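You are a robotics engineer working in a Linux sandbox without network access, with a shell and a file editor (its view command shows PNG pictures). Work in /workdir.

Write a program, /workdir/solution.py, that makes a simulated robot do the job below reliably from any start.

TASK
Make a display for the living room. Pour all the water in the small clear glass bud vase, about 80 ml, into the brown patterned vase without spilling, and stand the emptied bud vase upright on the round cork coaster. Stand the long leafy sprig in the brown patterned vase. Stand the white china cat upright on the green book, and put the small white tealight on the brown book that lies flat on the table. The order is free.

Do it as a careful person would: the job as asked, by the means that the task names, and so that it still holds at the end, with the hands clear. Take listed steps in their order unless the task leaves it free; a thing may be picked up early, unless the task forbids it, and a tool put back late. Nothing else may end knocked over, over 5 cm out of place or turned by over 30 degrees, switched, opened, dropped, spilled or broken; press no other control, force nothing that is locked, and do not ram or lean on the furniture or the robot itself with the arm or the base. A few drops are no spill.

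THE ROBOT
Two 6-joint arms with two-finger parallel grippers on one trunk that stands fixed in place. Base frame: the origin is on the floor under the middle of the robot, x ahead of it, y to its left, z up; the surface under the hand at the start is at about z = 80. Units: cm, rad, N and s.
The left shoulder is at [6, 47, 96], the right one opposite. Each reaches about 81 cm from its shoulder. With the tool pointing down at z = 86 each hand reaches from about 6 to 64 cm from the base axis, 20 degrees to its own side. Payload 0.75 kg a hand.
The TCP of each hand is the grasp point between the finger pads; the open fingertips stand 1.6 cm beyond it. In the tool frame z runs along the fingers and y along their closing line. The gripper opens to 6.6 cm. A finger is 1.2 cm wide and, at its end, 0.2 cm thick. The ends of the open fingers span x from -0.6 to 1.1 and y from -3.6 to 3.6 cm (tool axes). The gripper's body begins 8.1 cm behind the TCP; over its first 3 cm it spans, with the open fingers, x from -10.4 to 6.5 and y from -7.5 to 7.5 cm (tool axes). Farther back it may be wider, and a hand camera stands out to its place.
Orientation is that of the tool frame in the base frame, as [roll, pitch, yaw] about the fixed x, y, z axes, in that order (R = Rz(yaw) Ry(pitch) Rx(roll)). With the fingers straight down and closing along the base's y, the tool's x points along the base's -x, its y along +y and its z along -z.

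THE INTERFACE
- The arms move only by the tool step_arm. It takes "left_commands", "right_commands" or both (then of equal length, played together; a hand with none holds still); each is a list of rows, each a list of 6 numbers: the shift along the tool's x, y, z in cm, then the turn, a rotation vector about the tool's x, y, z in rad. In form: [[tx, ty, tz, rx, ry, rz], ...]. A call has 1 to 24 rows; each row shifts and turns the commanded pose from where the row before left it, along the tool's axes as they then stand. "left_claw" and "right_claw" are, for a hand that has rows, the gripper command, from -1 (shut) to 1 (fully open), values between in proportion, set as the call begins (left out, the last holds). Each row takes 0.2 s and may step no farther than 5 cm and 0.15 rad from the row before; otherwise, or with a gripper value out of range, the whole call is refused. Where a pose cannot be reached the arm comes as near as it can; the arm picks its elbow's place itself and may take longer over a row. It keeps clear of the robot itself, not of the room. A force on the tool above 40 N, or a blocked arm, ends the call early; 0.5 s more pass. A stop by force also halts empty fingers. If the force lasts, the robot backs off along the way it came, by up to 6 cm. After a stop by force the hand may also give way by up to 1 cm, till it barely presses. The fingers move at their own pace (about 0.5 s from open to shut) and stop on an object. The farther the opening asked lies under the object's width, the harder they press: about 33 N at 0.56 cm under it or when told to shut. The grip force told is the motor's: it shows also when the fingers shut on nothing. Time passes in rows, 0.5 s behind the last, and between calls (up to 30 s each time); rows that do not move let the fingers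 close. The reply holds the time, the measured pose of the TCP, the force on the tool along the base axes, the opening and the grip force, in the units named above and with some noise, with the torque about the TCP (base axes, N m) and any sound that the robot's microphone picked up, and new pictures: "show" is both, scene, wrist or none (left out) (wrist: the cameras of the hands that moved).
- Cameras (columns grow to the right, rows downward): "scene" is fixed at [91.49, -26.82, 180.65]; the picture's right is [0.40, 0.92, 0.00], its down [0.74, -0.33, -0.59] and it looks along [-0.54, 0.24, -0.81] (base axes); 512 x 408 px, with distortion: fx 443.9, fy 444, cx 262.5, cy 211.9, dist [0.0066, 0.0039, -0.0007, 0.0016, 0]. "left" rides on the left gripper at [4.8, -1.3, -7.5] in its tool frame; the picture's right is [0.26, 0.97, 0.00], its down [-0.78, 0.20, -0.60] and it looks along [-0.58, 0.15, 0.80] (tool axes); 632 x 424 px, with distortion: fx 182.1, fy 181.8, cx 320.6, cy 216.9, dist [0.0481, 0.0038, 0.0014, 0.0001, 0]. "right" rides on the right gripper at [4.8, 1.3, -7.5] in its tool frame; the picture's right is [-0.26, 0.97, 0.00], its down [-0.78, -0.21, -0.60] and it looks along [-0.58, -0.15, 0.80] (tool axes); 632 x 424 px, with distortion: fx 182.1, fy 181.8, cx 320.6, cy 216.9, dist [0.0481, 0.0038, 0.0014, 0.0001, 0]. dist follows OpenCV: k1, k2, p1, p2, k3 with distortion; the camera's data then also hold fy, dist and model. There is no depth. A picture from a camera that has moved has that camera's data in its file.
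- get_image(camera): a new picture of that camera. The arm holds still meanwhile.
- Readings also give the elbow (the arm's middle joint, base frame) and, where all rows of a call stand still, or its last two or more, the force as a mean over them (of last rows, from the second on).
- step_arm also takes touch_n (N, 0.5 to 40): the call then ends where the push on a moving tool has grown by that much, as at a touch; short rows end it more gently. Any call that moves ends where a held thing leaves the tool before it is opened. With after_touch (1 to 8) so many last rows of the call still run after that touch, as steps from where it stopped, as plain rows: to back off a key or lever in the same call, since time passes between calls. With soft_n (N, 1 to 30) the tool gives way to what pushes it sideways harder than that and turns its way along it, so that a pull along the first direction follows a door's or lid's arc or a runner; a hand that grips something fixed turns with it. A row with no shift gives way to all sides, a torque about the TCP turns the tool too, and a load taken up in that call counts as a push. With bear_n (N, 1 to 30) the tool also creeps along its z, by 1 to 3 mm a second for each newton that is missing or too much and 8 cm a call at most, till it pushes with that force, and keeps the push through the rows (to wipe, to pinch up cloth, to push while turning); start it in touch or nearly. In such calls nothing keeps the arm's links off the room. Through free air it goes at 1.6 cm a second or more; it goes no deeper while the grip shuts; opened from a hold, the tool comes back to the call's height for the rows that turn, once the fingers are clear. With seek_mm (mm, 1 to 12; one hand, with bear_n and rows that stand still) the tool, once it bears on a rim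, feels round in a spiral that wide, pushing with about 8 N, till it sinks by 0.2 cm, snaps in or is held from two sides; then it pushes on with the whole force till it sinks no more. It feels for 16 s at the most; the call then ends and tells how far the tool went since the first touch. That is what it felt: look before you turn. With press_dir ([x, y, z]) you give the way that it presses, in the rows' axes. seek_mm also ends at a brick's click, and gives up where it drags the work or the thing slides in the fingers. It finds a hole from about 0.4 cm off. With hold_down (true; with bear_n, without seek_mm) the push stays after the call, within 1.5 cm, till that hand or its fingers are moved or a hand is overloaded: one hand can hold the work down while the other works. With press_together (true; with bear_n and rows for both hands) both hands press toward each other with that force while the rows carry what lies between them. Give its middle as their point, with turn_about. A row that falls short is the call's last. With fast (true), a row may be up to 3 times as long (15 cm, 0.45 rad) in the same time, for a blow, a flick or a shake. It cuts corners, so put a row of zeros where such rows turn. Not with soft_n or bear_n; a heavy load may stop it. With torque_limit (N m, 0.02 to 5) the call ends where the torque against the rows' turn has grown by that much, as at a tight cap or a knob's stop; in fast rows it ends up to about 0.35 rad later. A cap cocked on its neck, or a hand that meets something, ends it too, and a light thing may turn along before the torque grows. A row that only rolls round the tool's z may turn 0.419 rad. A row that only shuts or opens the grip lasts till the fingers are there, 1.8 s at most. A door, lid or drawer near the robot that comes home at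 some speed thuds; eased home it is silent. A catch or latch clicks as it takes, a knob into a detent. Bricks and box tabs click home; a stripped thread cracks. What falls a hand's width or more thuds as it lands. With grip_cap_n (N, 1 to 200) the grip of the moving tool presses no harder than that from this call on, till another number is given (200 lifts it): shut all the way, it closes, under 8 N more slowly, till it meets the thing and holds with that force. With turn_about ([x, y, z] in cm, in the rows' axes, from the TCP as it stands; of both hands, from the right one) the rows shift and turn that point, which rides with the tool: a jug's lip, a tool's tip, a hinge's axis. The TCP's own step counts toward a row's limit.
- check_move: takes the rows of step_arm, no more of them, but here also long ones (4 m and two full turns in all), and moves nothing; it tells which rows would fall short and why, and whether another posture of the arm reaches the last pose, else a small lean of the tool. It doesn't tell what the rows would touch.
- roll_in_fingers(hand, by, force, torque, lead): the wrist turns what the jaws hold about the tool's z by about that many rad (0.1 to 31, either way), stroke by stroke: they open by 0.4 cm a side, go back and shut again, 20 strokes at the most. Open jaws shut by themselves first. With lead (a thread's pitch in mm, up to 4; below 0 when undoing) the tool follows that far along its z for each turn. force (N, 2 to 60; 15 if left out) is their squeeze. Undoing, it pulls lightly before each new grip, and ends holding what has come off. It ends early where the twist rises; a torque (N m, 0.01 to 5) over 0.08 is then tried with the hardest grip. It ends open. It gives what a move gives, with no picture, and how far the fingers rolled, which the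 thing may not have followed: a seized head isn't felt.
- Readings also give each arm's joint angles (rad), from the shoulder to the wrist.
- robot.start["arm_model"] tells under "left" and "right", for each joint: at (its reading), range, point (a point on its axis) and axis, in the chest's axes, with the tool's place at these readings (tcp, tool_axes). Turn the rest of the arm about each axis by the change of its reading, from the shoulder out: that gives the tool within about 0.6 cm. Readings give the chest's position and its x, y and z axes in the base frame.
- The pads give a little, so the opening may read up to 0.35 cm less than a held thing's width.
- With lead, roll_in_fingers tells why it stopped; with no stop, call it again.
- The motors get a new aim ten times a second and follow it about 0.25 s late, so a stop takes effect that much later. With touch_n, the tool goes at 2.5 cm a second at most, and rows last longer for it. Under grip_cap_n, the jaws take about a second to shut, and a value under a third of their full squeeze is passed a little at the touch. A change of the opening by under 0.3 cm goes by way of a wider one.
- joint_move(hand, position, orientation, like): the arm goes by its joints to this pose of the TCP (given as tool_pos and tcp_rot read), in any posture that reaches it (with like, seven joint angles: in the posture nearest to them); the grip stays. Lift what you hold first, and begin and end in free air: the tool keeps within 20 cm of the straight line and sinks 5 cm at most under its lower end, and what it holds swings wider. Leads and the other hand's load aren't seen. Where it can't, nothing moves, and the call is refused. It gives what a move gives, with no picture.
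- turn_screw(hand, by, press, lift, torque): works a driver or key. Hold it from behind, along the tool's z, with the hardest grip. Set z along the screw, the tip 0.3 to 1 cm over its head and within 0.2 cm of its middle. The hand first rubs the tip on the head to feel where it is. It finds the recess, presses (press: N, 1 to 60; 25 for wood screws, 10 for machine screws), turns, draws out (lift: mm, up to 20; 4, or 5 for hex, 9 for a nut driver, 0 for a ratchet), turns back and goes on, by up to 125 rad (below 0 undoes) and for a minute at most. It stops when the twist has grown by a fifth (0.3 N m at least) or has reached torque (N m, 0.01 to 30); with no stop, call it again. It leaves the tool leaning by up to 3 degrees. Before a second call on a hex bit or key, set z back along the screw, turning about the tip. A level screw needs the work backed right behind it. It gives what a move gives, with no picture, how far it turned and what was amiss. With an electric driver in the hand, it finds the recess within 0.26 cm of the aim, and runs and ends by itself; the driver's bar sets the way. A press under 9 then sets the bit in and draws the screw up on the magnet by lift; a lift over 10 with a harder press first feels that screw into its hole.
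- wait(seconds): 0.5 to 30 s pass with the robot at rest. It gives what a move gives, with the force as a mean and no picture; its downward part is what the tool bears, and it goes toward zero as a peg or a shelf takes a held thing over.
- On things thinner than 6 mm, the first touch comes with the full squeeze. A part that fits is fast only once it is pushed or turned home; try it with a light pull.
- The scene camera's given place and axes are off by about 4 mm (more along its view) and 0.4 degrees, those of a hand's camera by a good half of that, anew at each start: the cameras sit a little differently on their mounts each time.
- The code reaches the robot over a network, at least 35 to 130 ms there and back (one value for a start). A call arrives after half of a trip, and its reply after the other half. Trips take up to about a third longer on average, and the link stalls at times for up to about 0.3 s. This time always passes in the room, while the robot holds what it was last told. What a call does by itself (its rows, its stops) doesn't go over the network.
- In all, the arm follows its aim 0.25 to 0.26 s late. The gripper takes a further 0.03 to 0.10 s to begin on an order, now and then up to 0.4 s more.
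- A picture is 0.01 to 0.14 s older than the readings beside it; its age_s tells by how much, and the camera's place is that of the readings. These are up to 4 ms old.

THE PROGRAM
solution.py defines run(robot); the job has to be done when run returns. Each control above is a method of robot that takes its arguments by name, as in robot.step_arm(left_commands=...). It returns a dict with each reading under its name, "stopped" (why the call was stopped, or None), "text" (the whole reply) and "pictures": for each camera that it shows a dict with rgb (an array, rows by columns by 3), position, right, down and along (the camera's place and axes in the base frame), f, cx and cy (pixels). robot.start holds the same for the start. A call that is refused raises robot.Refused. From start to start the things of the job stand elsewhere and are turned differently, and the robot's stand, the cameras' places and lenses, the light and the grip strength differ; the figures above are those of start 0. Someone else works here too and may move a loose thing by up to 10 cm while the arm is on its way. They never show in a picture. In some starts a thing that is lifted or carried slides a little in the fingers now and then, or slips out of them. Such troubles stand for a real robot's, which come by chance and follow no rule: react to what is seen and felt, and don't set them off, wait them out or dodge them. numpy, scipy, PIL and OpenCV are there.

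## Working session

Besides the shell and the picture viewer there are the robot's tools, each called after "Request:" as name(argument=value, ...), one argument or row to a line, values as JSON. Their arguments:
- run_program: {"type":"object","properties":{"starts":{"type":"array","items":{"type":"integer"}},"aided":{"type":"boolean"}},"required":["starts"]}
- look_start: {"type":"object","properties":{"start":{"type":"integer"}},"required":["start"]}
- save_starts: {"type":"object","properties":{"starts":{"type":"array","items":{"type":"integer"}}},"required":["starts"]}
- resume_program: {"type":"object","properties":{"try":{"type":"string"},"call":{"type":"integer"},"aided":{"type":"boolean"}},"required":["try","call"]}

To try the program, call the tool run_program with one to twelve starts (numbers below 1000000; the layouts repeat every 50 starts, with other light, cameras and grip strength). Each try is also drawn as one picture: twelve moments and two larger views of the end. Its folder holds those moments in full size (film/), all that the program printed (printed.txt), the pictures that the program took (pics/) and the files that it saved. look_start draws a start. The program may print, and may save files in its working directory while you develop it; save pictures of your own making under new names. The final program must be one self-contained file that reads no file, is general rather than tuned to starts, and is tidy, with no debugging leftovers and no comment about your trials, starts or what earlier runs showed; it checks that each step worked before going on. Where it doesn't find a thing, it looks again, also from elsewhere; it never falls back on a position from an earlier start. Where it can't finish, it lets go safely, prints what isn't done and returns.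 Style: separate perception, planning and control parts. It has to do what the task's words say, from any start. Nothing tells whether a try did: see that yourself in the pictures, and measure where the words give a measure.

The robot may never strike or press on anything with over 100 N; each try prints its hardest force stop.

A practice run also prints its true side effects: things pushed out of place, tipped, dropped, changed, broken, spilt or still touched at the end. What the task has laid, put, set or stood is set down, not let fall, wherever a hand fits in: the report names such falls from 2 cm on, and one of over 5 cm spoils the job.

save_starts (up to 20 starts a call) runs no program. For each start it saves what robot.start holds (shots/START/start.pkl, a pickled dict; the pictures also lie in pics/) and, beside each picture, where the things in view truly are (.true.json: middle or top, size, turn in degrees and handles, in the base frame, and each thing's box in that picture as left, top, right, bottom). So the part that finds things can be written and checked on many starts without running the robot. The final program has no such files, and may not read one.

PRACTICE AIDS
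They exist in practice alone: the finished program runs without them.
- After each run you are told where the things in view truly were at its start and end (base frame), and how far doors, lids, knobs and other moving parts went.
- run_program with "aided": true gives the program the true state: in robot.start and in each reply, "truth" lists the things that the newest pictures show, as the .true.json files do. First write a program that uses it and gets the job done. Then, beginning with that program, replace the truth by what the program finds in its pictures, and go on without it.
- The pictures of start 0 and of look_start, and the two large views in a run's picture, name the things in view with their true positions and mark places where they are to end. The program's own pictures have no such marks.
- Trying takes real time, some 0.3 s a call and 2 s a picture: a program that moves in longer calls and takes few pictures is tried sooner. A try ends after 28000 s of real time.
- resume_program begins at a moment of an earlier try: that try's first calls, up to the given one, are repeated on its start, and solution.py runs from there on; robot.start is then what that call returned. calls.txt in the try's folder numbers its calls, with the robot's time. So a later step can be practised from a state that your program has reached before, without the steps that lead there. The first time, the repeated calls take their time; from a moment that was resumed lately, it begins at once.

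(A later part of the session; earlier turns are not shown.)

```bash
cd /workdir; cat src/c_world.py src/d_planning.py
```

```text
# =====================================================================================
# Perception: what is known of the things
# =====================================================================================

# The score from which a match counts as the thing near where it was, in the order in which they are looked for.
FOUND = {"vase": 0.38, "green book": 0.42, "brown book": 0.36, "cat": 0.28, "tealight": 0.5, "coaster": 0.36,
         "sprig": 0.34, "bud vase": 0.3}
# The score from which it counts anywhere on the table.
SURE = {"vase": 0.45, "green book": 0.53, "brown book": 0.42, "cat": 0.38, "tealight": 0.6, "coaster": 0.46,
        "sprig": 0.44, "bud vase": 0.3}
# The score from which a match counts as the thing lying on its side.
FALLEN = {"vase": 0.31, "cat": 0.34, "bud vase": 0.3}
# The share of the first score which is enough just where the thing is expected.
FAINT = 0.6
WATER_LINE = 0.39
LEAVES_SEEN = 0.15
NEARBY = 13.0
WORK_AREA = (24.0, 72.0), (-56.0, 52.0)
GOALS = {"cat": "green book", "tealight": "brown book", "bud vase": "coaster"}


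@dataclass
class Load:
    """A thing in the fingers: its pose in tool axes, and the pose from which it was picked up."""

    name: str
    pose: Pose
    origin: Pose


class World:
    """Where the things rest, how the held ones sit in the fingers, and which ones have gone missing."""

    def __init__(self, calibration):
        self.calibration = calibration
        self.things, self.loads, self.missing = {}, {}, set(FOUND)
        self.woods, self.bare, self.planted = {}, None, False

    def learn(self, views):
        """Take in the first pictures of the table: its colour, its bare places and the things on it."""
        self.woods = {source: wood_colour([view for view in views if view.source == source])
                      for source in ("scene",) + SIDES}
        self.bare = self.bare_spots(views)
        for name in FOUND:
            self.search(name, views)

    def holder(self, name):
        return next((side for side, load in self.loads.items() if load.name == name), None)

    def tool(self, side, joints):
        return Pose(*self.calibration.chains[side].forward(joints[side]))

    def pose_of(self, name, joints):
        side = self.holder(name)
        return self.things[name] if side is None else self.tool(side, joints) * self.loads[side].pose

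    def matcher(self, name, views):
        for view in views:
            if view.pyramids is None:
                prepare(view, self.woods[view.source])
        held = {load.name: self.pose_of(load.name, views[-1].joints) for load in self.loads.values()}
        return Matcher(name, views, {**self.things, **held})

    def top_of(self, name):
        """The middle of the upper side of a book, the coaster or the vase."""
        return self.things[name].position + (BOOK[2] if name in BOOKS else ROUND[name][-1, 0]) * UP

    def over(self, support, points, margin=0.0):
        """Which of the points lie over a book or the coaster, by a margin."""
        local = self.things[support].inverse().place(points)[:, :2]
        if support in BOOKS:
            return np.all(np.abs(local) < BOOK[:2] / 2 - margin, 1)
        return norm(local) < ROUND[support][-1, 1] - margin

    def spots(self, name, reach):
        """Places where a thing could rest within reach of where it was, or anywhere if that isn't known."""
        spots = level_grid(*WORK_AREA, 1.5 if name in BOOKS else 0.8, TABLE).reshape(-1, 3)
        if name in self.things and np.isfinite(reach):
            distances = norm((spots - anchor(name, self.things[name]))[:, :2])
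            spots = spots[distances < distances.min() + reach]
        for other, pose in self.things.items():
            if other == name or other in self.missing:
                continue
            if other in GOALS.values() and name not in GOALS.values():
                spots[self.over(other, spots), 2] = self.top_of(other)[2]
            elif other in ("vase", "cat", "tealight") and name not in GOALS.values():
                spots = spots[norm((spots - pose.position)[:, :2]) > (6.0 if other == "vase" else 3.0)]
        return spots

    def search(self, name, views, reach=np.inf):
        """Look for a missing thing; tell whether it was found."""
        like = self.things[name] if np.isfinite(reach) else None
        sighting = self.matcher(name, views).search(self.spots(name, reach), SURE[name], like)
        needed = (SURE if like is None else FOUND)[name]
        if name in FALLEN and like is not None and sighting.score < SURE[name]:
            fallen = self.matcher(name, views).search_fallen(self.spots(name, reach))
            if fallen.score >= max(FALLEN[name], sighting.score + 0.05):
                sighting, needed = fallen, FALLEN[name]
        if sighting.score >= needed:
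            self.things[name] = sighting.pose
            self.missing.discard(name)
        return name not in self.missing

    def follow(self, name, views, measure):
        """Check that a resting thing is still there, else find it nearby. With `measure`, refine its pose."""
        matcher, plain, faint = self.matcher(name, views), FOUND[name], FAINT * FOUND[name]
        here = matcher.resting(self.things[name], pull=0.08)
        if here.score < (plain + 0.08 if measure else faint) and here.shown > 0.3:
            there = matcher.search(self.spots(name, NEARBY), SURE[name], self.things[name])
            if there.score > max(plain, here.score + 0.12) and there.shown > 0.3:
                here, measure = there, True
            elif here.score < faint:
                self.missing.add(name)
        if here.score >= plain:
            self.missing.discard(name)
        if measure and here.score >= faint and here.shown > 0.3:
            self.things[name] = here.pose

    def follow_load(self, side, views):
        """Measure how a held thing sits in the fingers."""
        load, tool = self.loads[side], self.tool(side, views[-1].joints)
        widest = 1.8 if toppled(load.name, load.origin) else 0.6 if load.name == "sprig" else 0.25
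        sighting = self.matcher(load.name, views).held(tool * load.pose, tool, widest)
        if sighting.score >= FAINT * FOUND[load.name]:
            load.pose = tool.inverse() * sighting.pose
            self.missing.discard(load.name)
        else:
            self.missing.add(load.name)

    def observe(self, views, focus):
        """Check everything against new pictures, measure the things in `focus`, and tell how far any has moved."""
        before = {**self.things, **{load.name: load.pose for load in self.loads.values()}}
        for side, load in self.loads.items():
            if load.name in focus:
                self.follow_load(side, views)
        for name in self.things:
            self.follow(name, views, name in focus)
        after = {**self.things, **{load.name: load.pose for load in self.loads.values()}}
        return max(apart(name, before[name], after[name]) for name in before)

    def drop(self, side, joints):
        """Note that a load has left the fingers: it is missing, somewhere under the hand."""
        load, pose = self.loads[side], self.pose_of(self.loads[side].name, joints)
        middle = surface(load.name).mean(0)
        del self.loads[side]
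        if self.holder(load.name) is None:
            self.things[load.name] = load.origin.shifted((pose.place(middle) - load.origin.place(middle))[0] * [1, 1, 0])
            self.missing.add(load.name)
            if load.name == "sprig":
                self.planted = norm((pose.position - self.things["vase"].position)[:2]) < 5

    def lies(self, name):
        return name in self.things and toppled(name, self.things[name])

    def at_goal(self, name):
        """Whether a thing was last seen upright, well within the thing that it belongs on."""
        if name not in self.things or GOALS[name] not in self.things or name in self.missing or self.lies(name):
            return False
        foot = self.things[name].position
        return bool(self.over(GOALS[name], foot, 3.0)[0]) and abs(foot[2] - self.top_of(GOALS[name])[2]) < 0.3

    def water_line(self, views):
        """How plainly the pictures show a water level in the held bud vase."""
        pose = self.pose_of("bud vase", views[-1].joints)
        levels = standing(pose.place(np.arange(2.0, 4.5, 0.15)[:, None] * UP))
        ring = circle(None, 0.0, BUD[:, 1].max() - 2 * GLASS_WALL, 32)
        return self.matcher("bud vase", views).rate(levels, 0.15, lambda *_: [ring])[0].max()

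    def stem_in_vase(self, joints):
        """Whether the held sprig's stem passes through the vase's mouth."""
        mouth = self.pose_of("sprig", joints).inverse().place(self.top_of("vase"))[0]
        return norm(mouth[:2]) < VASE_MOUTH

    def leaves_over_vase(self, views):
        """How plainly two pictures agree that the sprig's leaves stand out of the vase."""
        middle = self.top_of("vase") + (LEAVES[:, 2].mean() - VASE_DEPTH) * UP
        spots = standing(level_grid(*(middle[:2, None] + [-5.6, 5.7]), 0.5, middle[2]).reshape(-1, 3))
        column = Marks("leaf", np.linspace(-3, 3, 7)[:, None] * UP, None, 1 / 7)
        scores = [self.matcher("sprig", [view]).rate(spots, 0.4, lambda *_: [column])[0] for view in views]
        return np.sort(scores, 0)[-min(2, len(views))].max()

    def bare_spots(self, views):
        """Places on the table where the pictures show nothing but wood, away from its edges."""
        grid = level_grid(*WORK_AREA, 1.0, TABLE)
        wood = np.zeros(grid.shape[:2], np.uint8)
        for view in views:
            pixels = view.project(grid)
            tone = sample(colours(view.rgb) - self.woods[view.source], pixels)
            wood += (norm(tone) < 0.09) & (sample(view.free, pixels, False) > 0)
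        roomy = cv2.erode((wood > 0).astype(np.uint8), np.ones((9, 9), np.uint8), borderValue=0)
        return grid[::2, ::2][roomy[::2, ::2] > 0]


# =====================================================================================
# Planning: the robot's shape, clearance and paths
# =====================================================================================

# Boxes (x, y and z ranges): in tool axes from the TCP, and in link or forearm axes from the wrist.
HAND_BOXES = [((-3.4, 3.2), (-7.5, 7.5), (-10.6, -7.6)), ((3.0, 6.5), (-2.6, 2.6), (-10.6, -7.0)),
              ((-11.3, -3.0), (-2.4, 2.4), (-14.0, -9.0)), ((-3.2, 3.2), (-3.2, 3.2), (-13.5, -10.6))]
LINK_BOXES = [((-3.6, 2.2), (-3.0, 3.0), (-1.5, 7.0))]
FOREARM_BOXES = [((-2.6, 2.6), (-3.3, 3.3), (-13.0, 1.5)), ((-2.6, 2.6), (-2.6, 2.6), (-32.0, -13.0))]
UPPER_ARM_BOX = ((-3.5, 3.5), (-4.5, 4.5), (-8.0, 33.0))
HAND_POINTS = np.concatenate([box_points(box, 2.4) for box in HAND_BOXES])
LINK_POINTS = np.concatenate([box_points(box, 3.0) for box in LINK_BOXES])
FOREARM_POINTS = np.concatenate([box_points(box, 3.5) for box in FOREARM_BOXES])


def finger_section(z, opening, sign):
    low, high, thickness = (np.interp(-z, -FINGER[:, 0], FINGER[:, k]) for k in (1, 2, 3))
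    return np.array([[x, sign * (opening / 2 + y), z] for x in (low, high) for y in (0.0, thickness)])


def finger_pieces(opening):
    """Both fingers as convex pieces, each given by its corners in tool axes."""
    return [np.concatenate([finger_section(a, opening, sign), finger_section(b, opening, sign)])
            for sign in (-1, 1) for a, b in zip(FINGER[:-1, 0], FINGER[1:, 0])]


def finger_points(opening):
    return np.concatenate([finger_section(z, opening, sign) for sign in (-1, 1) for z in np.linspace(1.6, -7, 8)])


def arm_boxes(chain, q):
    """The arm and the gripper's body as boxes, each with the pose in whose axes it is given."""
    _, wrist, forearm, link, tool = chain.frames(q)
    upper = turn(2, q[0]) @ turn(1, q[1] + 0.1)
    groups = ((HAND_BOXES, wrist + HAND * tool[:, 2], tool), (LINK_BOXES, wrist, link),
              (FOREARM_BOXES, wrist, forearm), ([UPPER_ARM_BOX], chain.shoulder, upper))
    return [(Pose(origin, axes), box) for boxes, origin, axes in groups for box in boxes]


class Column:
    """An upright round obstacle, given by its foot and its radius at a list of heights."""

    def __init__(self, foot, profile):
        self.foot, self.profile = np.array(foot, np.float32), np.array(profile, float)

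    def distance(self, points):
        heights, radii = self.profile.T
        x, y, z = np.moveaxis(points - self.foot, -1, 0)
        beside, above = np.sqrt(x * x + y * y) - np.interp(z, heights, radii), z - heights[-1]
        return np.where((beside > 0) & (above > 0), np.sqrt(beside**2 + above**2), np.maximum(beside, above))


class Block:
    """An obstacle shaped like a box, given in the axes of a pose."""

    def __init__(self, pose, box):
        self.half_size = np.ptp(box, axis=1).astype(np.float32) / 2
        self.middle, self.axes = pose.place(np.mean(box, 1))[0].astype(np.float32), pose.axes.astype(np.float32)

    def distance(self, points):
        x, y, z = np.moveaxis(np.abs((points - self.middle) @ self.axes) - self.half_size, -1, 0)
        return np.maximum(np.maximum(x, y), z)


def block(*box):
    return Block(standing(np.zeros(3)), box)


def obstacle(name, pose):
    """The room that a thing takes up."""
    if name in ROUND and pose.axes[2, 2] > 0.98:
        return Column(pose.position, ROUND[name])
    points = surface(name)
    return Block(pose, np.c_[points.min(0), points.max(0)])


class Group:
    """Several obstacles kept at a further distance; points that are far from all of them are rated quickly."""

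    def __init__(self, blocks, margin):
        self.blocks, self.margin = blocks, margin
        corners = np.array([shape.middle + sign * np.abs(shape.axes) @ shape.half_size
                            for shape in blocks for sign in (-1, 1)])
        self.bounds = block(*np.c_[corners.min(0), corners.max(0)])

    def distance(self, points):
        found = self.bounds.distance(points)
        near = found < 3 + self.margin
        found[near] = np.min([shape.distance(points[near]) for shape in self.blocks], 0)
        return found - self.margin


class Space:
    """What one arm has to keep clear of, with the opening of its fingers and what they hold.

    The fingers and the load may come right down to the `obstacles` named in `touchable`.
    """

    def __init__(self, chain, obstacles, opening, load=(), touchable=()):
        self.chain, self.obstacles, self.touchable = chain, obstacles, touchable
        self.tips = np.concatenate([finger_points(opening), np.reshape(load, (-1, 3))])

    def clearance(self, q):
        """The least distance to any obstacle for each row of joint angles; -inf if out of reach."""
        q = np.reshape(q, (-1, 6))
        least = np.full(len(q), -np.inf)
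        valid = np.flatnonzero(np.isfinite(q).all(1))
        for first in range(0, len(valid), 100):
            rows = valid[first:first + 100]
            _, wrist, forearm, link, tool = self.chain.frames(q[rows])
            tcp = wrist + HAND * tool[..., 2]
            parts = ((self.tips, tcp, tool), (HAND_POINTS, tcp, tool), (LINK_POINTS, wrist, link),
                     (FOREARM_POINTS, wrist, forearm))
            points = np.concatenate([Pose(origin, axes).place(local) for local, origin, axes in parts], 1)
            points = points.astype(np.float32)
            least[rows] = np.min([shape.distance(points[:, len(self.tips) * (name in self.touchable):]).min(1)
                                  for name, shape in self.obstacles.items()], 0)
        return least

    def rate(self, tools, bend, enough=2.0):
        """Joint angles for tool poses, and a cost: 0 is easy and well clear, inf cannot be done."""
        q = self.chain.inverse(*tools, bend)
        clearance = self.clearance(q)
        margin = np.minimum(np.minimum(q - JOINT_LOW, JOINT_HIGH - q).min(-1), np.abs(q[:, 4]) - STRAIGHT_WRIST)
        cost = (np.maximum(0, enough - clearance)**2 + 0.15 * np.abs(q[:, 3]) + 0.03 * np.abs(q[:, 5])
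                + 4 * np.maximum(0, 0.25 - margin) + 3 * np.maximum(0, 0.55 - q[:, 2]))
        return q, np.where((clearance > 0.4) & (margin > 0.04), cost, np.inf)


def travel(chain, a, b):
    """A measure in cm of how far the hand goes between joint angles."""
    change = np.abs(np.asarray(b) - a)
    return np.maximum(norm(chain.forward(b)[0] - chain.forward(a)[0]), (change * [30, 30, 30, 12, 16, 10]).max(-1))


def wrist_corners(a, b):
    """Way points from `a` toward `b` that keep the forearm's twist while the wrist passes through straight."""
    if a[4] * b[4] >= 0:
        return [a]
    shares = np.clip((1.3 * STRAIGHT_WRIST * np.sign([a[4], b[4]]) - a[4]) / (b[4] - a[4]), 0, 1)
    corners = a + shares[:, None] * (b - a)
    corners[:, 3] = a[3] if shares[0] == 0 else b[3] if shares[1] == 1 else corners[:, 3].mean()
    return [a, *corners]


def elbow_corners(a, b):
    """Way points from `a` toward `b` that turn a stretched arm's shoulder and elbow in turn, lifting first."""
    if (b[1] - a[1]) * (b[2] - a[2]) >= 0 or min(a[2], b[2]) >= STRETCHED:
        return [a]
    first, last = a + np.clip((np.minimum([a[2], b[2]], STRETCHED) - a[2]) / (b[2] - a[2]), 0, 1)[:, None] * (b - a)
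    corner = (first + last) / 2
    corner[1:3] = np.minimum(first, last)[1:3]
    return [a, first, corner, last]


def joint_path(chain, points, spacing=1.5):
    """A dense path through joint angles that the robot can follow."""
    for corners in (elbow_corners, wrist_corners):
        points = [q for a, b in zip(points[:-1], points[1:]) for q in corners(a, b)] + [points[-1]]
    return np.concatenate([np.linspace(a, b, 2 + int(travel(chain, a, b) / spacing))
                           for a, b in zip(points[:-1], points[1:])])


def tool_path(chain, tools, bend):
    """Joint angles through a dense list of poses, or None if the arm cannot follow them smoothly."""
    path = chain.inverse(*tools, bend)
    return path if np.abs(np.diff(path, axis=0)).max() < 0.3 else None


def tool_line(chain, q, goal, spacing=0.5):
    """Joint angles along a straight line of the TCP from `q` to a pose, or None."""
    position, axes = chain.forward(q)
    shift, rotation = goal.position - position, to_rotvec(goal.axes @ axes.T)
    share = np.linspace(0, 1, 2 + int(max(norm(shift), 15 * norm(rotation)) / spacing))[:, None]
    return tool_path(chain, Pose(position + share * shift, from_rotvec(share * rotation) @ axes), bend_of(q))


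def plan_transit(space, start, goal, upright=None, wanted=2.5, needed=0.5):
    """A joint path with the best clearance that a search over one or two way points finds, or None.

    `upright` is the axis of a load, in tool axes, that is to be carried level and low.
    """
    chain, rng = space.chain, np.random.default_rng(0)
    ends = space.clearance([start, goal])
    ceiling = chain.forward(np.array([start, goal]))[0][:, 2].max() + 3

    def rate(points, floor):
        path = joint_path(chain, points)
        gone = np.r_[0, np.cumsum(travel(chain, path[:-1], path[1:]))]
        cost = 0.004 * gone[-1]
        if upright is not None:
            positions, axes = chain.forward(path)
            tilts = np.arccos(np.clip((axes @ upright)[:, 2], -1, 1))
            cost += 8 * max(0.0, tilts.max() - max(0.15, tilts[0])) + 0.04 * max(0.0, positions[:, 2].max() - ceiling)
        if -cost <= floor:
            return -np.inf, -np.inf, path
        due = np.minimum(wanted, np.minimum(ends[0] + 0.3 * gone, ends[1] + 0.3 * (gone[-1] - gone)))
        for stride in (5, 1):
            found = space.clearance(path[::stride])
            score = min(0.0, (found - due[::stride]).min()) - cost
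            if score <= floor:
                return -np.inf, -np.inf, path
        return score, (found - np.minimum(due - 0.2, needed)).min(), path

    def way_point(share, spread):
        q = start + share * (goal - start)
        position, axes = chain.forward(q)
        if upright is not None:
            axes = swing(axes @ upright, UP) @ axes
        rise = 12 if upright is None else rng.uniform(0, 12)
        shifted = position + spread * (rng.normal(size=3) * [7, 7, rise / 2] + rise * UP - 6 * heading(q[0]))
        axes = turn(2, chain.outward(shifted) - chain.outward(position) + spread * rng.normal() * 0.3) @ axes
        return chain.inverse(shifted, axes, bend_of(q))

    best = rate([start, goal], -np.inf)
    enough = -0.2 - 0.007 * travel(chain, start, goal)
    for attempt in range(600):
        if best[0] > enough or (attempt > 120 and best[1] >= 0 and best[0] > enough - 0.006 * attempt):
            break
        shares = [rng.uniform(0, 1)] if attempt % 2 else [rng.uniform(0, 0.3), rng.uniform(0.7, 1)]
        vias = [way_point(share, rng.uniform(0.02, 0.4 + min(1.0, attempt / 60))) for share in shares]
        if np.isfinite(vias).all():
            best = max(best, rate([start, *vias, goal], best[0]), key=lambda rated: rated[0])
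    return best[2] if best[1] >= 0 else None
```

```bash
cd /workdir; cat src/d_plans.py
```

```text
# =====================================================================================
# Planning: grasps, places, the pour and viewpoints
# =====================================================================================

@dataclass(frozen=True)
class Handling:
    """How wide the fingers open for a thing, what they read when holding it, from how far they come, its kg."""

    opening: float
    widths: tuple
    standoff: float
    mass: float


HANDLING = {"cat": Handling(6.6, (3.3, 5.0), 5.0, 0.15), "tealight": Handling(6.0, (3.2, 4.1), 5.0, 0.02),
            "bud vase": Handling(5.0, (1.0, 2.5), 7.0, 0.16), "sprig": Handling(2.0, (0.08, 0.9), 4.0, 0.02),
            "vase": Handling(3.0, (0.12, 1.6), 6.0, 0.4)}
LIFT = 4.5
UNDER_LEAVES = BARE_STEM - 2.3
RAKE_GAP = 2.4
POUR_TILTS = degrees(0, 143, 2)
INSERT_STEPS = 45


def pinch(point, axes, pad=PAD):
    """Tool poses that bring a spot between the pads to a point."""
    return Pose(point - axes @ pad, axes)


def withdrawn(name, tools, distance):
    """Tool poses drawn away from a grasp: upward from the cat and the tealight, else backward."""
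    return tools.shifted(distance * UP) if name in ("cat", "tealight") else tools.backed(distance)


def lifted(name, thing, tools):
    """Tool poses with the grasped thing off the table, even if a toppled one swings down.

    From the sprig, which lies far out, they are also drawn back.
    """
    if name == "sprig":
        return tools.backed(4.0).shifted(1.5 * UP)
    hanging = norm(tools.position - thing.position) - (tools.position - anchor(name, thing))[..., 2]
    return tools.shifted(np.multiply.outer(LIFT + toppled(name, thing) * hanging, UP))


def grounded(tools, sprig, opening):
    """Tool poses lowered till a fingertip touches what the sprig lies on."""
    corners = np.concatenate([finger_section(1.6, opening, sign) for sign in (-1, 1)])
    return tools.shifted((sprig.position[2] - STEM_HEIGHT - tools.place(corners)[..., 2].min(1))[:, None] * UP)


def nearer(chain, sprig):
    """The level direction across the stem that leads toward the shoulder."""
    across = unit(np.cross(sprig.axes[:, 2], UP))
    return across * np.sign(across @ (chain.shoulder - sprig.position))


def raked(chain, sprig, tool, shares=1.0):
    """Tool poses on the way that swings the cut end of the sprig about its leaves, some 6 cm nearer."""
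    lever = norm((tool.position - anchor("sprig", sprig))[:2]) / LEAVES[:, 2].mean()
    shifts = np.multiply.outer((RAKE_GAP + 6.0 * lever) * np.asarray(shares), nearer(chain, sprig))
    return Pose(tool.position + shifts, np.broadcast_to(tool.axes, shifts.shape + (3,)))


def lying_grasps(thing, point):
    """On a spot of a toppled thing, with the jaws level; best leaning toward its top, so as to end up steep."""
    lean, flip = combinations(degrees(-15, 66, 5), [0, np.pi])
    axes = turn(2, bearing(-thing.axes[:, 2])) @ turn(1, np.pi - lean) @ turn(2, flip)
    return pinch(thing.place(point)[0], axes, PAD), (lean - 0.75)**2


def cat_grasps(chain, cat):
    """From above on the head, with the jaws on its front and back or on its sides."""
    if toppled("cat", cat):
        return lying_grasps(cat, CAT_HEAD)
    closing, lean = combinations(degrees(0, 360, 90), degrees(-50, 51, 10))
    axes = cat.axes @ turn(2, closing - np.pi / 2) @ turn(1, np.pi - lean)
    return pinch(cat.place(CAT_HEAD + [0, 0, 0.2])[0], axes, PAD * [1, 0, 0]), 0.6 * lean**2 + 0.2 * np.cos(closing)**2


def tealight_grasps(chain, tealight):
    yaw, pitch, roll = combinations(degrees(-90, 91, 10), degrees(35, 91, 5), [0, np.pi])
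    axes = tool_axes(chain.outward(tealight.position) + yaw, pitch, roll)
    return pinch(tealight.position + 0.9 * UP, axes, [0.37, 0, 0.9]), np.pi / 2 - pitch + 0.3 * np.abs(yaw)


def bud_grasps(chain, bud):
    """From the side, low on the neck."""
    if toppled("bud vase", bud):
        return lying_grasps(bud, 10.2 * UP)
    yaw, pitch = combinations(degrees(-70, 71, 10), degrees(15, 51, 5))
    axes = tool_axes(chain.outward(bud.position) + yaw, pitch)
    return pinch(bud.position + 10.2 * UP, axes, PAD * [1, 0, 0]), 1.5 * np.abs(pitch - 0.4) + 0.3 * np.abs(yaw)


def rim_grasps(chain, vase):
    """On the wall at either side of a toppled vase's mouth, with one finger inside."""
    side, pitch, flip = combinations([1, -1], degrees(15, 51, 5), [0, np.pi])
    down, taper = bearing(-vase.axes[:, 2]), np.arctan2(VASE[-2, 1] - VASE[-1, 1], VASE[-1, 0] - VASE[-2, 0])
    wall = vase.place(VASE[-2, 0] * UP) + (VASE[-2, 1] - 0.2) * heading(down + side * np.pi / 2)
    return pinch(wall, tool_axes(down + side * taper, pitch, flip), PAD), (pitch - 0.55)**2


def stem_grasps(chain, sprig, distances=(UNDER_LEAVES,), leans=degrees(-10, 56, 5), tips=degrees(-20, 21, 5)):
    """At these distances from the stem's end, with the jaws level enough for both to come down beside it."""
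    along, lean, tip, flip = combinations(distances, leans, tips, [0, np.pi])
    axes = turn(2, bearing(-sprig.axes[:, 2])) @ turn(0, tip) @ turn(1, np.pi - lean) @ turn(2, flip)
    tools = pinch(sprig.position + along[:, None] * sprig.axes[:, 2], axes, [0.37, 0, 1.4])
    return grounded(tools, sprig, 2 * STEM_RADIUS), 10 * tip**2 + (lean - leans.mean())**2


def stem_end_grasps(chain, sprig):
    return stem_grasps(chain, sprig, (2.5, 4.5), degrees(-45, 21, 5), degrees(-15, 16, 5))


def rake_poses(chain, sprig):
    """With the tips of the shut fingers on the table just beyond the stem."""
    along, gap, yaw, pitch = combinations([2.0, 3.5, UNDER_LEAVES], [1.7, RAKE_GAP], degrees(-50, 51, 5),
                                          degrees(40, 81, 2.5))
    axes, inward = tool_axes(chain.outward(sprig.position) + yaw, pitch), nearer(chain, sprig)
    tools = pinch(sprig.place(along[:, None] * UP) - gap[:, None] * inward, axes, [0.37, 0, 1.6])
    slant = np.arctan2(-axes[..., 2] @ inward, -axes[:, 2, 2])
    return grounded(tools, sprig, 0.0), 2 * slant**2 + 0.5 * yaw**2 + 0.1 * along + 4 * (RAKE_GAP - gap)


def offered_stem_grasps(chain, sprig):
    """Just under the leaves of a sprig that the other hand holds out."""
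    lean, tip, side, flip = combinations(degrees(0, 41, 10), degrees(-40, 41, 10), [0, np.pi], [0, np.pi])
    axes = sprig.axes @ turn(2, side + tip + np.pi / 2) @ turn(1, np.pi / 2 + lean) @ turn(2, flip)
    return pinch(sprig.place(UNDER_LEAVES * UP)[0], axes, [0.37, 0, 0.6]), 2 * tip**2 + lean**2


GRASPS = {"cat": cat_grasps, "tealight": tealight_grasps, "bud vase": bud_grasps, "sprig": stem_grasps,
          "vase": rim_grasps}


def upright_rests(feet):
    """Poses that stand a thing on any of these feet, turned any way."""
    feet, yaws = np.atleast_2d(feet), degrees(0, 360, 10)
    return standing(np.repeat(feet, len(yaws), 0), np.tile(yaws, len(feet)))


def pour_path(mouth, held, tool_heading, way):
    """Tool poses that tip the bud vase through POUR_TILTS over a vase's mouth.

    It turns about the level line along `tool_heading`, to one side or the other.
    """
    tilt = POUR_TILTS[:, None]
    keys = np.array([[0, 11, 1.5], [30, 7, 2.8], [55, 2.6, 2.7], [64, 1.7, 2.2], [76, 1.0, 1.3], [90, 0.8, 0.9],
                     [142, 0.2, 0.8]])
    short, above = (np.interp(tilt, np.radians(keys[:, 0]), keys[:, k]) for k in (1, 2))
    axis = way * heading(np.array(tool_heading))
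    toward = np.cross(axis, UP)
    upright = swing(held.axes[:, 2], UP)
    axes = from_rotvec(tilt * axis) @ turn(2, tool_heading - bearing(upright[:, 2])) @ upright
    lip = mouth + above * UP - short * toward - BUD[-1, 1] * (np.cos(tilt) * toward - np.sin(tilt) * UP)
    return pinch(lip, axes, held.place(BUD[-1, 0] * UP)[0])


def insert_path(mouth, held, tool_heading, lean):
    """Tool poses that lower the sprig's cut end down the middle of a vase, righting the sprig on the way."""
    depth = min(VASE_DEPTH - 0.4, held.inverse().place(PAD + [0, 0, 1])[0, 2] - 0.6)
    below = np.linspace(-4.0, depth, INSERT_STEPS)
    tilt = np.minimum(lean, np.arctan2(0.9, np.maximum(below, 0)))
    forward = turn(2, tool_heading - bearing(held.axes[2]))
    axes = from_rotvec(-tilt[:, None] * heading(np.array(tool_heading + np.pi / 2))) @ forward
    return Pose(mouth - below[:, None] * UP, axes) * held.inverse()


@dataclass
class Plan:
    """The joint angles in free air from which an action starts, and what was chosen for it."""

    cost: float
    side: str
    start: np.ndarray
    choice: object = None


def cheapest(plans):
    return min((plan for plan in plans if plan is not None and np.isfinite(plan.cost)),
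               key=lambda plan: plan.cost, default=None)


class Planner:
    """Chooses actions from what the world holds and from where the arms stand.

    A `use` is one of the methods that plan what a hand does with a load: given the side, the
    load and the bend of the wrist, it gives a plan or None. A planner that looks `ahead` takes
    it that the other arm will have made room.
    """

    def __init__(self, arms, world, ahead=False):
        self.arms, self.world, self.ahead = arms, world, ahead

    def space(self, side, opening, load=None, touchable=(), floor=TABLE, other_joints=None):
        world, other = self.world, self.arms[OTHER[side]]
        obstacles = {name: obstacle(name, pose) for name, pose in world.things.items()
                     if load is None or name != load.name}
        obstacles["table"] = block((20, 130), (-100, 100), (0, floor if world.things else TABLE + VASE[-1, 0]))
        obstacles["far side"] = block((76, 130), (-100, 100), (0, 110))
        obstacles["stand"] = block((-20, 20), (-60, 60), (0, 83.5))
        obstacles["shoulder"] = Column(at_height(NOMINAL[side].shoulder, TABLE), [(0, 9), (12, 8), (20, 6)])
        if world.planted:
            obstacles["leaves"] = Column(world.top_of("vase"), [(0, 3), (3, 6), (SPRIG_LENGTH - VASE_DEPTH + 1, 7)])
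        if other_joints is not None or not self.ahead:
            q = other.joints if other_joints is None else other_joints
            tool, reach = Pose(*other.chain.forward(q)), other.opening / 2
            boxes = arm_boxes(other.chain, q) + [(tool, ((-2, 2.5), (-reach - 2, reach + 2), (-8, 1.6)))]
            obstacles["other arm"] = Group([Block(*box) for box in boxes], 1.0)
            if other.side in world.loads:
                held = world.loads[other.side]
                obstacles[held.name] = obstacle(held.name, tool * held.pose)
        points = () if load is None else load.pose.place(surface(load.name))
        return Space(self.arms[side].chain, obstacles, opening, points, touchable)

    def carrying(self, side, load, **options):
        return self.space(side, np.mean(HANDLING[load.name].widths), load, **options)

    def detour(self, side, q):
        return 0.015 * travel(self.arms[side].chain, self.arms[side].joints, np.nan_to_num(q))

    def transit(self, side, goal):
        """A joint path to a goal that stays above whatever small things may lie on the table."""
        arm, load = self.arms[side], self.world.loads.get(side)
        upright = None if load is None or load.name == "sprig" else load.pose.axes[:, 2]
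        return plan_transit(self.space(side, arm.opening, load, floor=TABLE + BOOK[2]), arm.joints, goal, upright)

    def rate_grasps(self, side, name, thing, grasps, **options):
        """The candidate grasps that the arm can reach, the best first, as plans that choose a load."""
        handling, plans = HANDLING[name], []
        tools, costs = grasps(self.arms[side].chain, thing)
        space = self.space(side, handling.opening, touchable=("table", name) + tuple(
            support for support in GOALS.values() if thing.position[2] > TABLE + 0.5), **options)
        for bend in (1.0, -1.0):
            total = costs + space.rate(tools, bend)[1]
            good = np.flatnonzero(np.isfinite(total))
            if len(good):
                starts, more = space.rate(withdrawn(name, tools[good], handling.standoff), bend, 1.0)
                more = more + space.rate(lifted(name, thing, tools[good]), bend, 1.0)[1]
                plans += [Plan(total[k] + 0.3 * extra, side, start, Load(name, tools[k].inverse() * thing, thing))
                          for k, start, extra in zip(good, starts, more) if np.isfinite(extra)]
        return sorted(plans, key=lambda plan: plan.cost)

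    def useful(self, plans, use, enough=4, most=50):
        """The best of some grasps, counting in what can be done with the load afterwards."""
        found, later = [], Planner(self.arms, self.world, ahead=True)
        for plan in plans[:most // 2] + plans[most // 2::1 + len(plans) // most * 2]:
            then = use(later, plan.side, plan.choice, bend_of(plan.start))
            if then is not None:
                found.append(replace(plan, cost=plan.cost + 0.7 * then.cost))
                if len(found) == enough:
                    break
        return cheapest(found)

    def grasp(self, name, use, grasps, sides=SIDES):
        thing = self.world.pose_of(name, {side: arm.joints for side, arm in self.arms.items()})
        return cheapest(self.useful(self.rate_grasps(side, name, thing, grasps), use) for side in sides)

    def placement(self, side, load, bend, rests, costs=0.0):
        """Choose one of some poses in which the load could be set down; to right it, the wrist may bend over."""
        touchable = ("table",) + tuple(support for support in GOALS.values() if rests.position[0, 2] > TABLE + 0.5)
        space = self.space(side, HANDLING[load.name].opening, load, touchable)
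        tools, plans = rests * load.pose.inverse(), []
        rise = max(3.0, TABLE + LIFT - rests.position[0, 2])
        for way in (bend, -bend) if toppled(load.name, load.origin) else (bend,):
            starts, above = space.rate(tools.shifted(rise * UP), way)
            leaving = space.chain.inverse(*withdrawn(load.name, tools, HANDLING[load.name].standoff), way)
            total = costs + space.rate(tools, way)[1] + 0.3 * above + self.detour(side, starts) + (way != bend)
            best = np.where(np.isfinite(leaving).all(1), total, np.inf).argmin()
            plans.append(Plan(total[best], side, starts[best], rests[best]))
        return cheapest(plans)

    def to_goal(self, side, load, bend):
        return self.placement(side, load, bend, upright_rests(self.world.top_of(GOALS[load.name])))

    def to_origin(self, side, load, bend):
        rests = load.origin[None] if load.name == "sprig" else upright_rests(anchor(load.name, load.origin))
        return self.placement(side, load, bend, rests)

    def to_middle(self, side, load, bend):
        """Set the load down where the table is bare, both arms reach well and nothing stands close."""
        spots = self.world.bare
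        gaps = {name: obstacle(name, pose).distance(spots + UP) for name, pose in self.world.things.items()
                if name != load.name}
        costs = (0.2 * np.max([norm(spots - chain.shoulder) for chain in NOMINAL.values()], 0)
                 + 0.3 * np.maximum(0, 8.5 - gaps.get("vase", np.inf)))
        costs = np.where((np.min(list(gaps.values()), 0) > 5) & (norm(spots - load.origin.position) > 6), costs, np.inf)
        best = np.argsort(costs)[:20]
        rests = upright_rests(spots[best])
        return self.placement(side, load, bend, rests, np.repeat(costs[best], len(rests.position) // len(best)))

    def upright(self, side, load, bend):
        """Stand a toppled load up where it lay, or else where there is room."""
        return self.to_origin(side, load, bend) or self.to_middle(side, load, bend)

    def pour_joints(self, side, load, bend, choice):
        """The joint path of a pour, raised as far as the fingers need, and how well it clears everything; or None."""
        space, tools = self.carrying(side, load), pour_path(self.world.top_of("vase"), load.pose, *choice)
        rise = np.clip(1.0 - space.obstacles["vase"].distance(tools.place(space.tips)).min(), 0, 1.8)
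        path = tool_path(space.chain, tools.shifted(rise * UP), bend)
        if path is None:
            return None, 0.0
        clear = self.carrying(side, load, touchable=("vase",)).clearance(path[::3]).min()
        return (path if space.clearance(path[::3]).min() > 0.2 and clear > 0.6 else None), clear - rise

    def pour(self, side, load, bend):
        plans, outward = [], self.arms[side].chain.outward(self.world.top_of("vase"))
        for choice in zip(*combinations(outward + degrees(-70, 71, 10), [1, -1])):
            path, clear = self.pour_joints(side, load, bend, choice)
            if path is not None:
                steps = np.abs(np.diff(path, axis=0))
                margin = np.minimum(path - JOINT_LOW, JOINT_HIGH - path).min()
                cost = (max(0, 2.5 - clear)**2 + 0.1 * steps.sum() + 3 * steps.max() + 4 * max(0, 0.25 - margin)
                        + 3 * max(0, 0.5 - np.abs(path[:, 4]).min()) + 2 * max(0, STRETCHED - path[:, 2].min()))
                plans.append(Plan(cost + 0.5 * self.detour(side, path[0]), side, path[0], choice))
        return cheapest(plans)

    def pour_and_place(self, side, load, bend):
        plan = self.pour(side, load, bend)
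        if plan is None:
            return None
        then = self.to_goal(side, load, bend) if "coaster" in self.world.things else None
        return replace(plan, cost=plan.cost + (5.0 if then is None else then.cost))

    def insertion(self, side, load, bend):
        mouth, space = self.world.top_of("vase"), self.carrying(side, load, touchable=("vase", "table"))
        plans = []
        for choice in zip(*combinations(space.chain.outward(mouth) + degrees(-75, 76, 15), degrees(0, 31, 10))):
            tools = insert_path(mouth, load.pose, *choice)
            path = tool_path(space.chain, tools, bend)
            if path is not None and tool_line(space.chain, path[-1], tools[-1].backed(6.0)) is not None:
                cost = space.rate(tools[::11], bend)[1].max() + 3 * max(0, STRETCHED - path[:, 2].min()) + choice[1]
                plans.append(Plan(cost + 0.5 * self.detour(side, path[0]), side, path[0], choice))
        return cheapest(plans)

    def offer(self, side, load, bend):
        """Hold the sprig out level, so that the other hand can take it and stand it in the vase."""
        x, y, z, yaw, roll = combinations([32, 39, 46], [2, 8, 14], [101, 106], degrees(-30, 31, 30), degrees(-40, 41, 20))
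        axes = turn(2, INWARD[side] * np.pi / 2 + yaw) @ turn(1, np.pi / 2) @ turn(2, roll + np.pi / 2)
        if (load.origin.axes[2, 1] > 0) != (axes[:, 2, 1].mean() > 0):
            axes = axes @ turn(2, np.pi)
        poses = Pose(np.c_[x, -INWARD[side] * y, z], axes)
        starts, costs = self.carrying(side, load).rate(poses * load.pose.inverse(), bend, 4.0)
        costs = costs + 0.3 * self.detour(side, starts)
        for k in np.argsort(costs)[:6]:
            if np.isfinite(costs[k]):
                takes = self.rate_grasps(OTHER[side], "sprig", poses[k], offered_stem_grasps, other_joints=starts[k])
                if takes and takes[0].cost < 3:
                    return Plan(costs[k] + takes[0].cost, side, starts[k])
        return None

    def raking(self, side, load, bend):
        """Draw the fingertips over the table toward the shoulder, and the stem with them."""
        space, tool = self.space(side, 0.0, touchable=("table", "sprig")), load.origin * load.pose.inverse()
        path, costs = space.rate(raked(space.chain, load.origin, tool, np.linspace(0, 1, 5)), bend)
        return cheapest([Plan(costs.max() + 2 * max(0, STRETCHED - path[0, 2]), side, path[0])])

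    def viewpoint(self, side, target, distance, pitch, yaw=0.0):
        """Joint angles that aim the hand's camera at a target, about from this distance and direction."""
        arm = self.arms[side]
        far, down, turned = combinations(distance * np.array([0.8, 1, 1.2]), pitch + degrees(-20, 21, 10),
                                         yaw + degrees(-30, 31, 10))
        axes = tool_axes(arm.chain.outward(target) + turned, down)
        tools = pinch(target - far[:, None] * axes[..., 2], axes, HAND_CAMERA)
        wish = 3 * np.abs(far / distance - 1) + 2 * np.abs(down - pitch) + 2 * np.abs(turned - yaw)
        space = self.space(side, FULL_OPENING, floor=TABLE + BUD[-1, 0])
        plans = []
        for bend in (1.0, -1.0):
            starts, costs = space.rate(tools, bend, 3.0)
            costs = costs + wish + 0.3 * self.detour(side, starts) + 3 * np.maximum(0, STRETCHED - np.nan_to_num(starts[:, 2]))
            plans.append(Plan(costs.min(), side, starts[costs.argmin()]))
        return cheapest(plans)

    def posture(self, side, x, y, z, pitch, roll, yaw):
        """Joint angles for a pose that is mirrored between the arms; its angles are in degrees."""
        position, sign = np.array([x, -INWARD[side] * y, z], float), INWARD[side]
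        axes = tool_axes(NOMINAL[side].outward(position) + sign * np.radians(yaw), np.radians(pitch), sign * np.radians(roll))
        options = [NOMINAL[side].inverse(position, axes, bend) for bend in (1.0, -1.0)]
        return min(options, key=lambda q: np.nan_to_num(abs(q[3]), nan=np.inf))
```

```bash
cd /workdir; cat src/e_control.py
```

```text
# =====================================================================================
# Control: the arms
# =====================================================================================

class Interrupted(Trouble):
    """The robot ended a move early: it met something, or lost what it held."""


class Arm:
    """Moves one arm along paths of joint readings, making up for its sag and friction."""

    LEVERS = np.array([50, 50, 40, 15, 20, 5])

    def __init__(self, rig, side):
        self.rig, self.side = rig, side
        self.nominal = NOMINAL[side]
        self.aim = self.wanted = None
        self.direction, self.trim = np.zeros(6), np.zeros(6)
        self.payload = 0.0

    @property
    def chain(self):
        return self.rig.calibration.chains[self.side]

    @property
    def joints(self):
        return from_reading(self.side, self.rig.readings[self.side + "_joint angles"])

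    @property
    def pose(self):
        return Pose(*self.chain.forward(self.joints))

    @property
    def opening(self):
        return self.rig.readings[self.side + "_opening"]

    def lag(self, q):
        """How far each joint sags under the arm's weight, and how far friction lets it trail."""
        elbow, wrist, _, _, tool = self.nominal.frames(q)
        ahead = heading(q[0])
        masses = ((0.45 * elbow + 0.55 * wrist, 0.32), (0.15 * elbow + 0.85 * wrist, 0.41),
                  (wrist + tool @ [-1.3, 0, 9.6], 0.82), (wrist + HAND * tool[:, 2], self.payload))
        on_elbow = sum(0.0981 * mass * (centre - elbow) @ ahead for centre, mass in masses)
        on_shoulder = on_elbow + 0.0981 * (1.95 + self.payload) * (elbow - self.nominal.shoulder) @ ahead
        sag = [0, 0.19 * on_shoulder, 0.1 * on_elbow, 0, 0, 0]
        friction = [0.15, 0.5 + 0.09 * abs(on_shoulder), 0.45, 0.18, 0.25, 0.17]
        return np.radians(sag), np.radians(friction)

    def lean(self, step):
        """Note which way each joint has to be pushed against its friction."""
        self.direction = np.clip(self.direction + step / 0.001, -1, 1)
        if self.wanted[2] < STRETCHED and self.direction[1] * self.direction[2] < 0:
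            self.direction[1 if 2 * abs(step[1]) < abs(step[2]) else 2] = 0

    def aim_for(self, q):
        """The joint command that should bring the arm from its last wanted angles to `q`."""
        self.lean(q - self.wanted)
        self.wanted = q
        sag, friction = self.lag(q)
        return q - sag + self.direction * friction + self.trim

    def command(self, aim):
        """Go to a joint command close by, so that the robot's commanded pose is a known one again."""
        position, axes = self.nominal.forward(aim)
        reply = self.rig.call("joint_move", hand=self.side, position=position.tolist(), like=to_reading(self.side, aim),
                              orientation=Rotation.from_matrix(axes).as_euler("xyz").tolist())
        if reply["stopped"]:
            raise Interrupted(f"the {self.side} arm was stopped: {reply['stopped']}")
        self.aim = aim

    def anchor(self):
        """After a stop, start anew from where the arm stands."""
        if self.aim is None:
            self.wanted, self.direction, self.trim = self.joints, np.zeros(6), np.zeros(6)
            self.command(self.aim_for(self.wanted))

    def step(self, aims, **options):
        """Step through joint commands; tell why the robot stopped short, if it did."""
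        rows = []
        for aim in aims:
            (start, start_axes), (end, end_axes) = self.nominal.forward(self.aim), self.nominal.forward(aim)
            pieces = 1 + int(max(norm(end - start) / 4.8, norm(to_rotvec(start_axes.T @ end_axes)) / 0.145))
            for q in np.linspace(self.aim, aim, pieces + 1)[1:]:
                end, end_axes = self.nominal.forward(q)
                rows.append(np.r_[start_axes.T @ (end - start), to_rotvec(start_axes.T @ end_axes)].tolist())
                start, start_axes = end, end_axes
            self.aim = aim
        for first in range(0, len(rows), 24):
            reply = self.rig.call("step_arm", **{self.side + "_commands": rows[first:first + 24]}, **options)
            if reply["stopped"] or "out of reach" in reply["text"]:
                return reply["stopped"] or "out of reach"
        return "it has strayed from its path" if np.abs(self.joints - self.aim).max() > 0.25 else None

    def send(self, aims, **options):
        """Step through joint commands, going on after a stop that a stretched arm or a straight wrist accounts for."""
        aims = np.array(aims)
        for _ in range(3):
            stop = self.step(aims, **options)
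            if stop is None:
                return
            self.aim = None
            aims = aims[travel(self.nominal, aims, self.joints).argmin():]
            if "out of reach" in stop and abs(self.joints[4]) < STRAIGHT_WRIST:
                aims = aims[np.argmax(np.r_[np.abs(aims[:-1, 4]) > STRAIGHT_WRIST, True]):]
            elif "force" not in stop or min(q[2] for q in self.rig.joints.values()) > STRETCHED:
                break
            self.command(aims[0])
        self.aim = None
        raise Interrupted(f"the {self.side} arm was stopped: {stop}")

    def follow(self, path, speed=16.0):
        """Go along a joint path, starting and stopping each call gently; `speed` is in cm a second."""
        self.anchor()
        path = np.concatenate([[self.wanted], path[1:]])
        gone = np.r_[0, np.cumsum(travel(self.nominal, path[:-1], path[1:]) + 1e-9)]
        rows = gone[-1] / (0.2 * speed)
        calls = 1 + int(rows / 21)
        count = int(rows / calls) + 3
        pace = np.minimum(np.minimum(np.arange(count), np.arange(count)[::-1]) + 0.6, 3)
        for call in range(calls):
            marks = (call + np.cumsum(pace) / pace.sum()) / calls * gone[-1]
            steps = np.stack([np.interp(marks, gone, column) for column in path.T], 1)
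            self.send([self.aim_for(q) for q in steps])

    def slide(self, goal, speed=6.0):
        """Move the TCP along a straight line to a pose."""
        self.anchor()
        path = tool_line(self.chain, self.wanted, goal)
        if path is None:
            raise Trouble(f"the {self.side} arm cannot follow a straight line")
        self.follow(path, speed)

    def retrace(self, path, speed):
        """Go back to the start of a path from wherever the arm is on it."""
        nearest = travel(self.nominal, path, self.joints).argmin()
        self.follow(np.concatenate([[self.joints], path[nearest::-1]]), speed)

    def settle(self, tolerance=0.15, tries=2):
        """Work off what is left of the error at the end of a path."""
        for _ in range(tries):
            error = self.wanted - self.joints
            off = np.abs(error * self.LEVERS) > tolerance
            if not off.any():
                break
            self.lean(off * error)
            self.trim = np.clip(self.trim + 0.6 * off * error, -0.015, 0.015)
            self.send([self.aim_for(self.wanted)])

    def grip(self, opening, rows=4, **options):
        self.anchor()
        claw = float(np.clip(2 * opening / FULL_OPENING - 1, -1, 1))
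        self.send([self.aim] * rows, **{self.side + "_claw": claw}, **options)


class Rig:
    """The link to the robot: its latest readings, its arms and its calibrated cameras."""

    def __init__(self, robot):
        self.robot = robot
        self.readings = dict(robot.start)
        self.calibration = Calibration()
        self.arms = {side: Arm(self, side) for side in SIDES}

    @property
    def joints(self):
        return {side: arm.joints for side, arm in self.arms.items()}

    def call(self, name, **arguments):
        try:
            reply = getattr(self.robot, name)(**arguments)
        except self.robot.Refused as refusal:
            raise Trouble(f"the robot refused {name}: {refusal}") from refusal
        self.readings.update(reply)
        if reply.get("stopped"):
            for arm in self.arms.values():
                arm.aim = None
        return reply

    def look(self, source):
        picture = self.call("get_image", camera=source)["pictures"][source]
        return self.calibration.correct(View(source, picture, self.readings))
```

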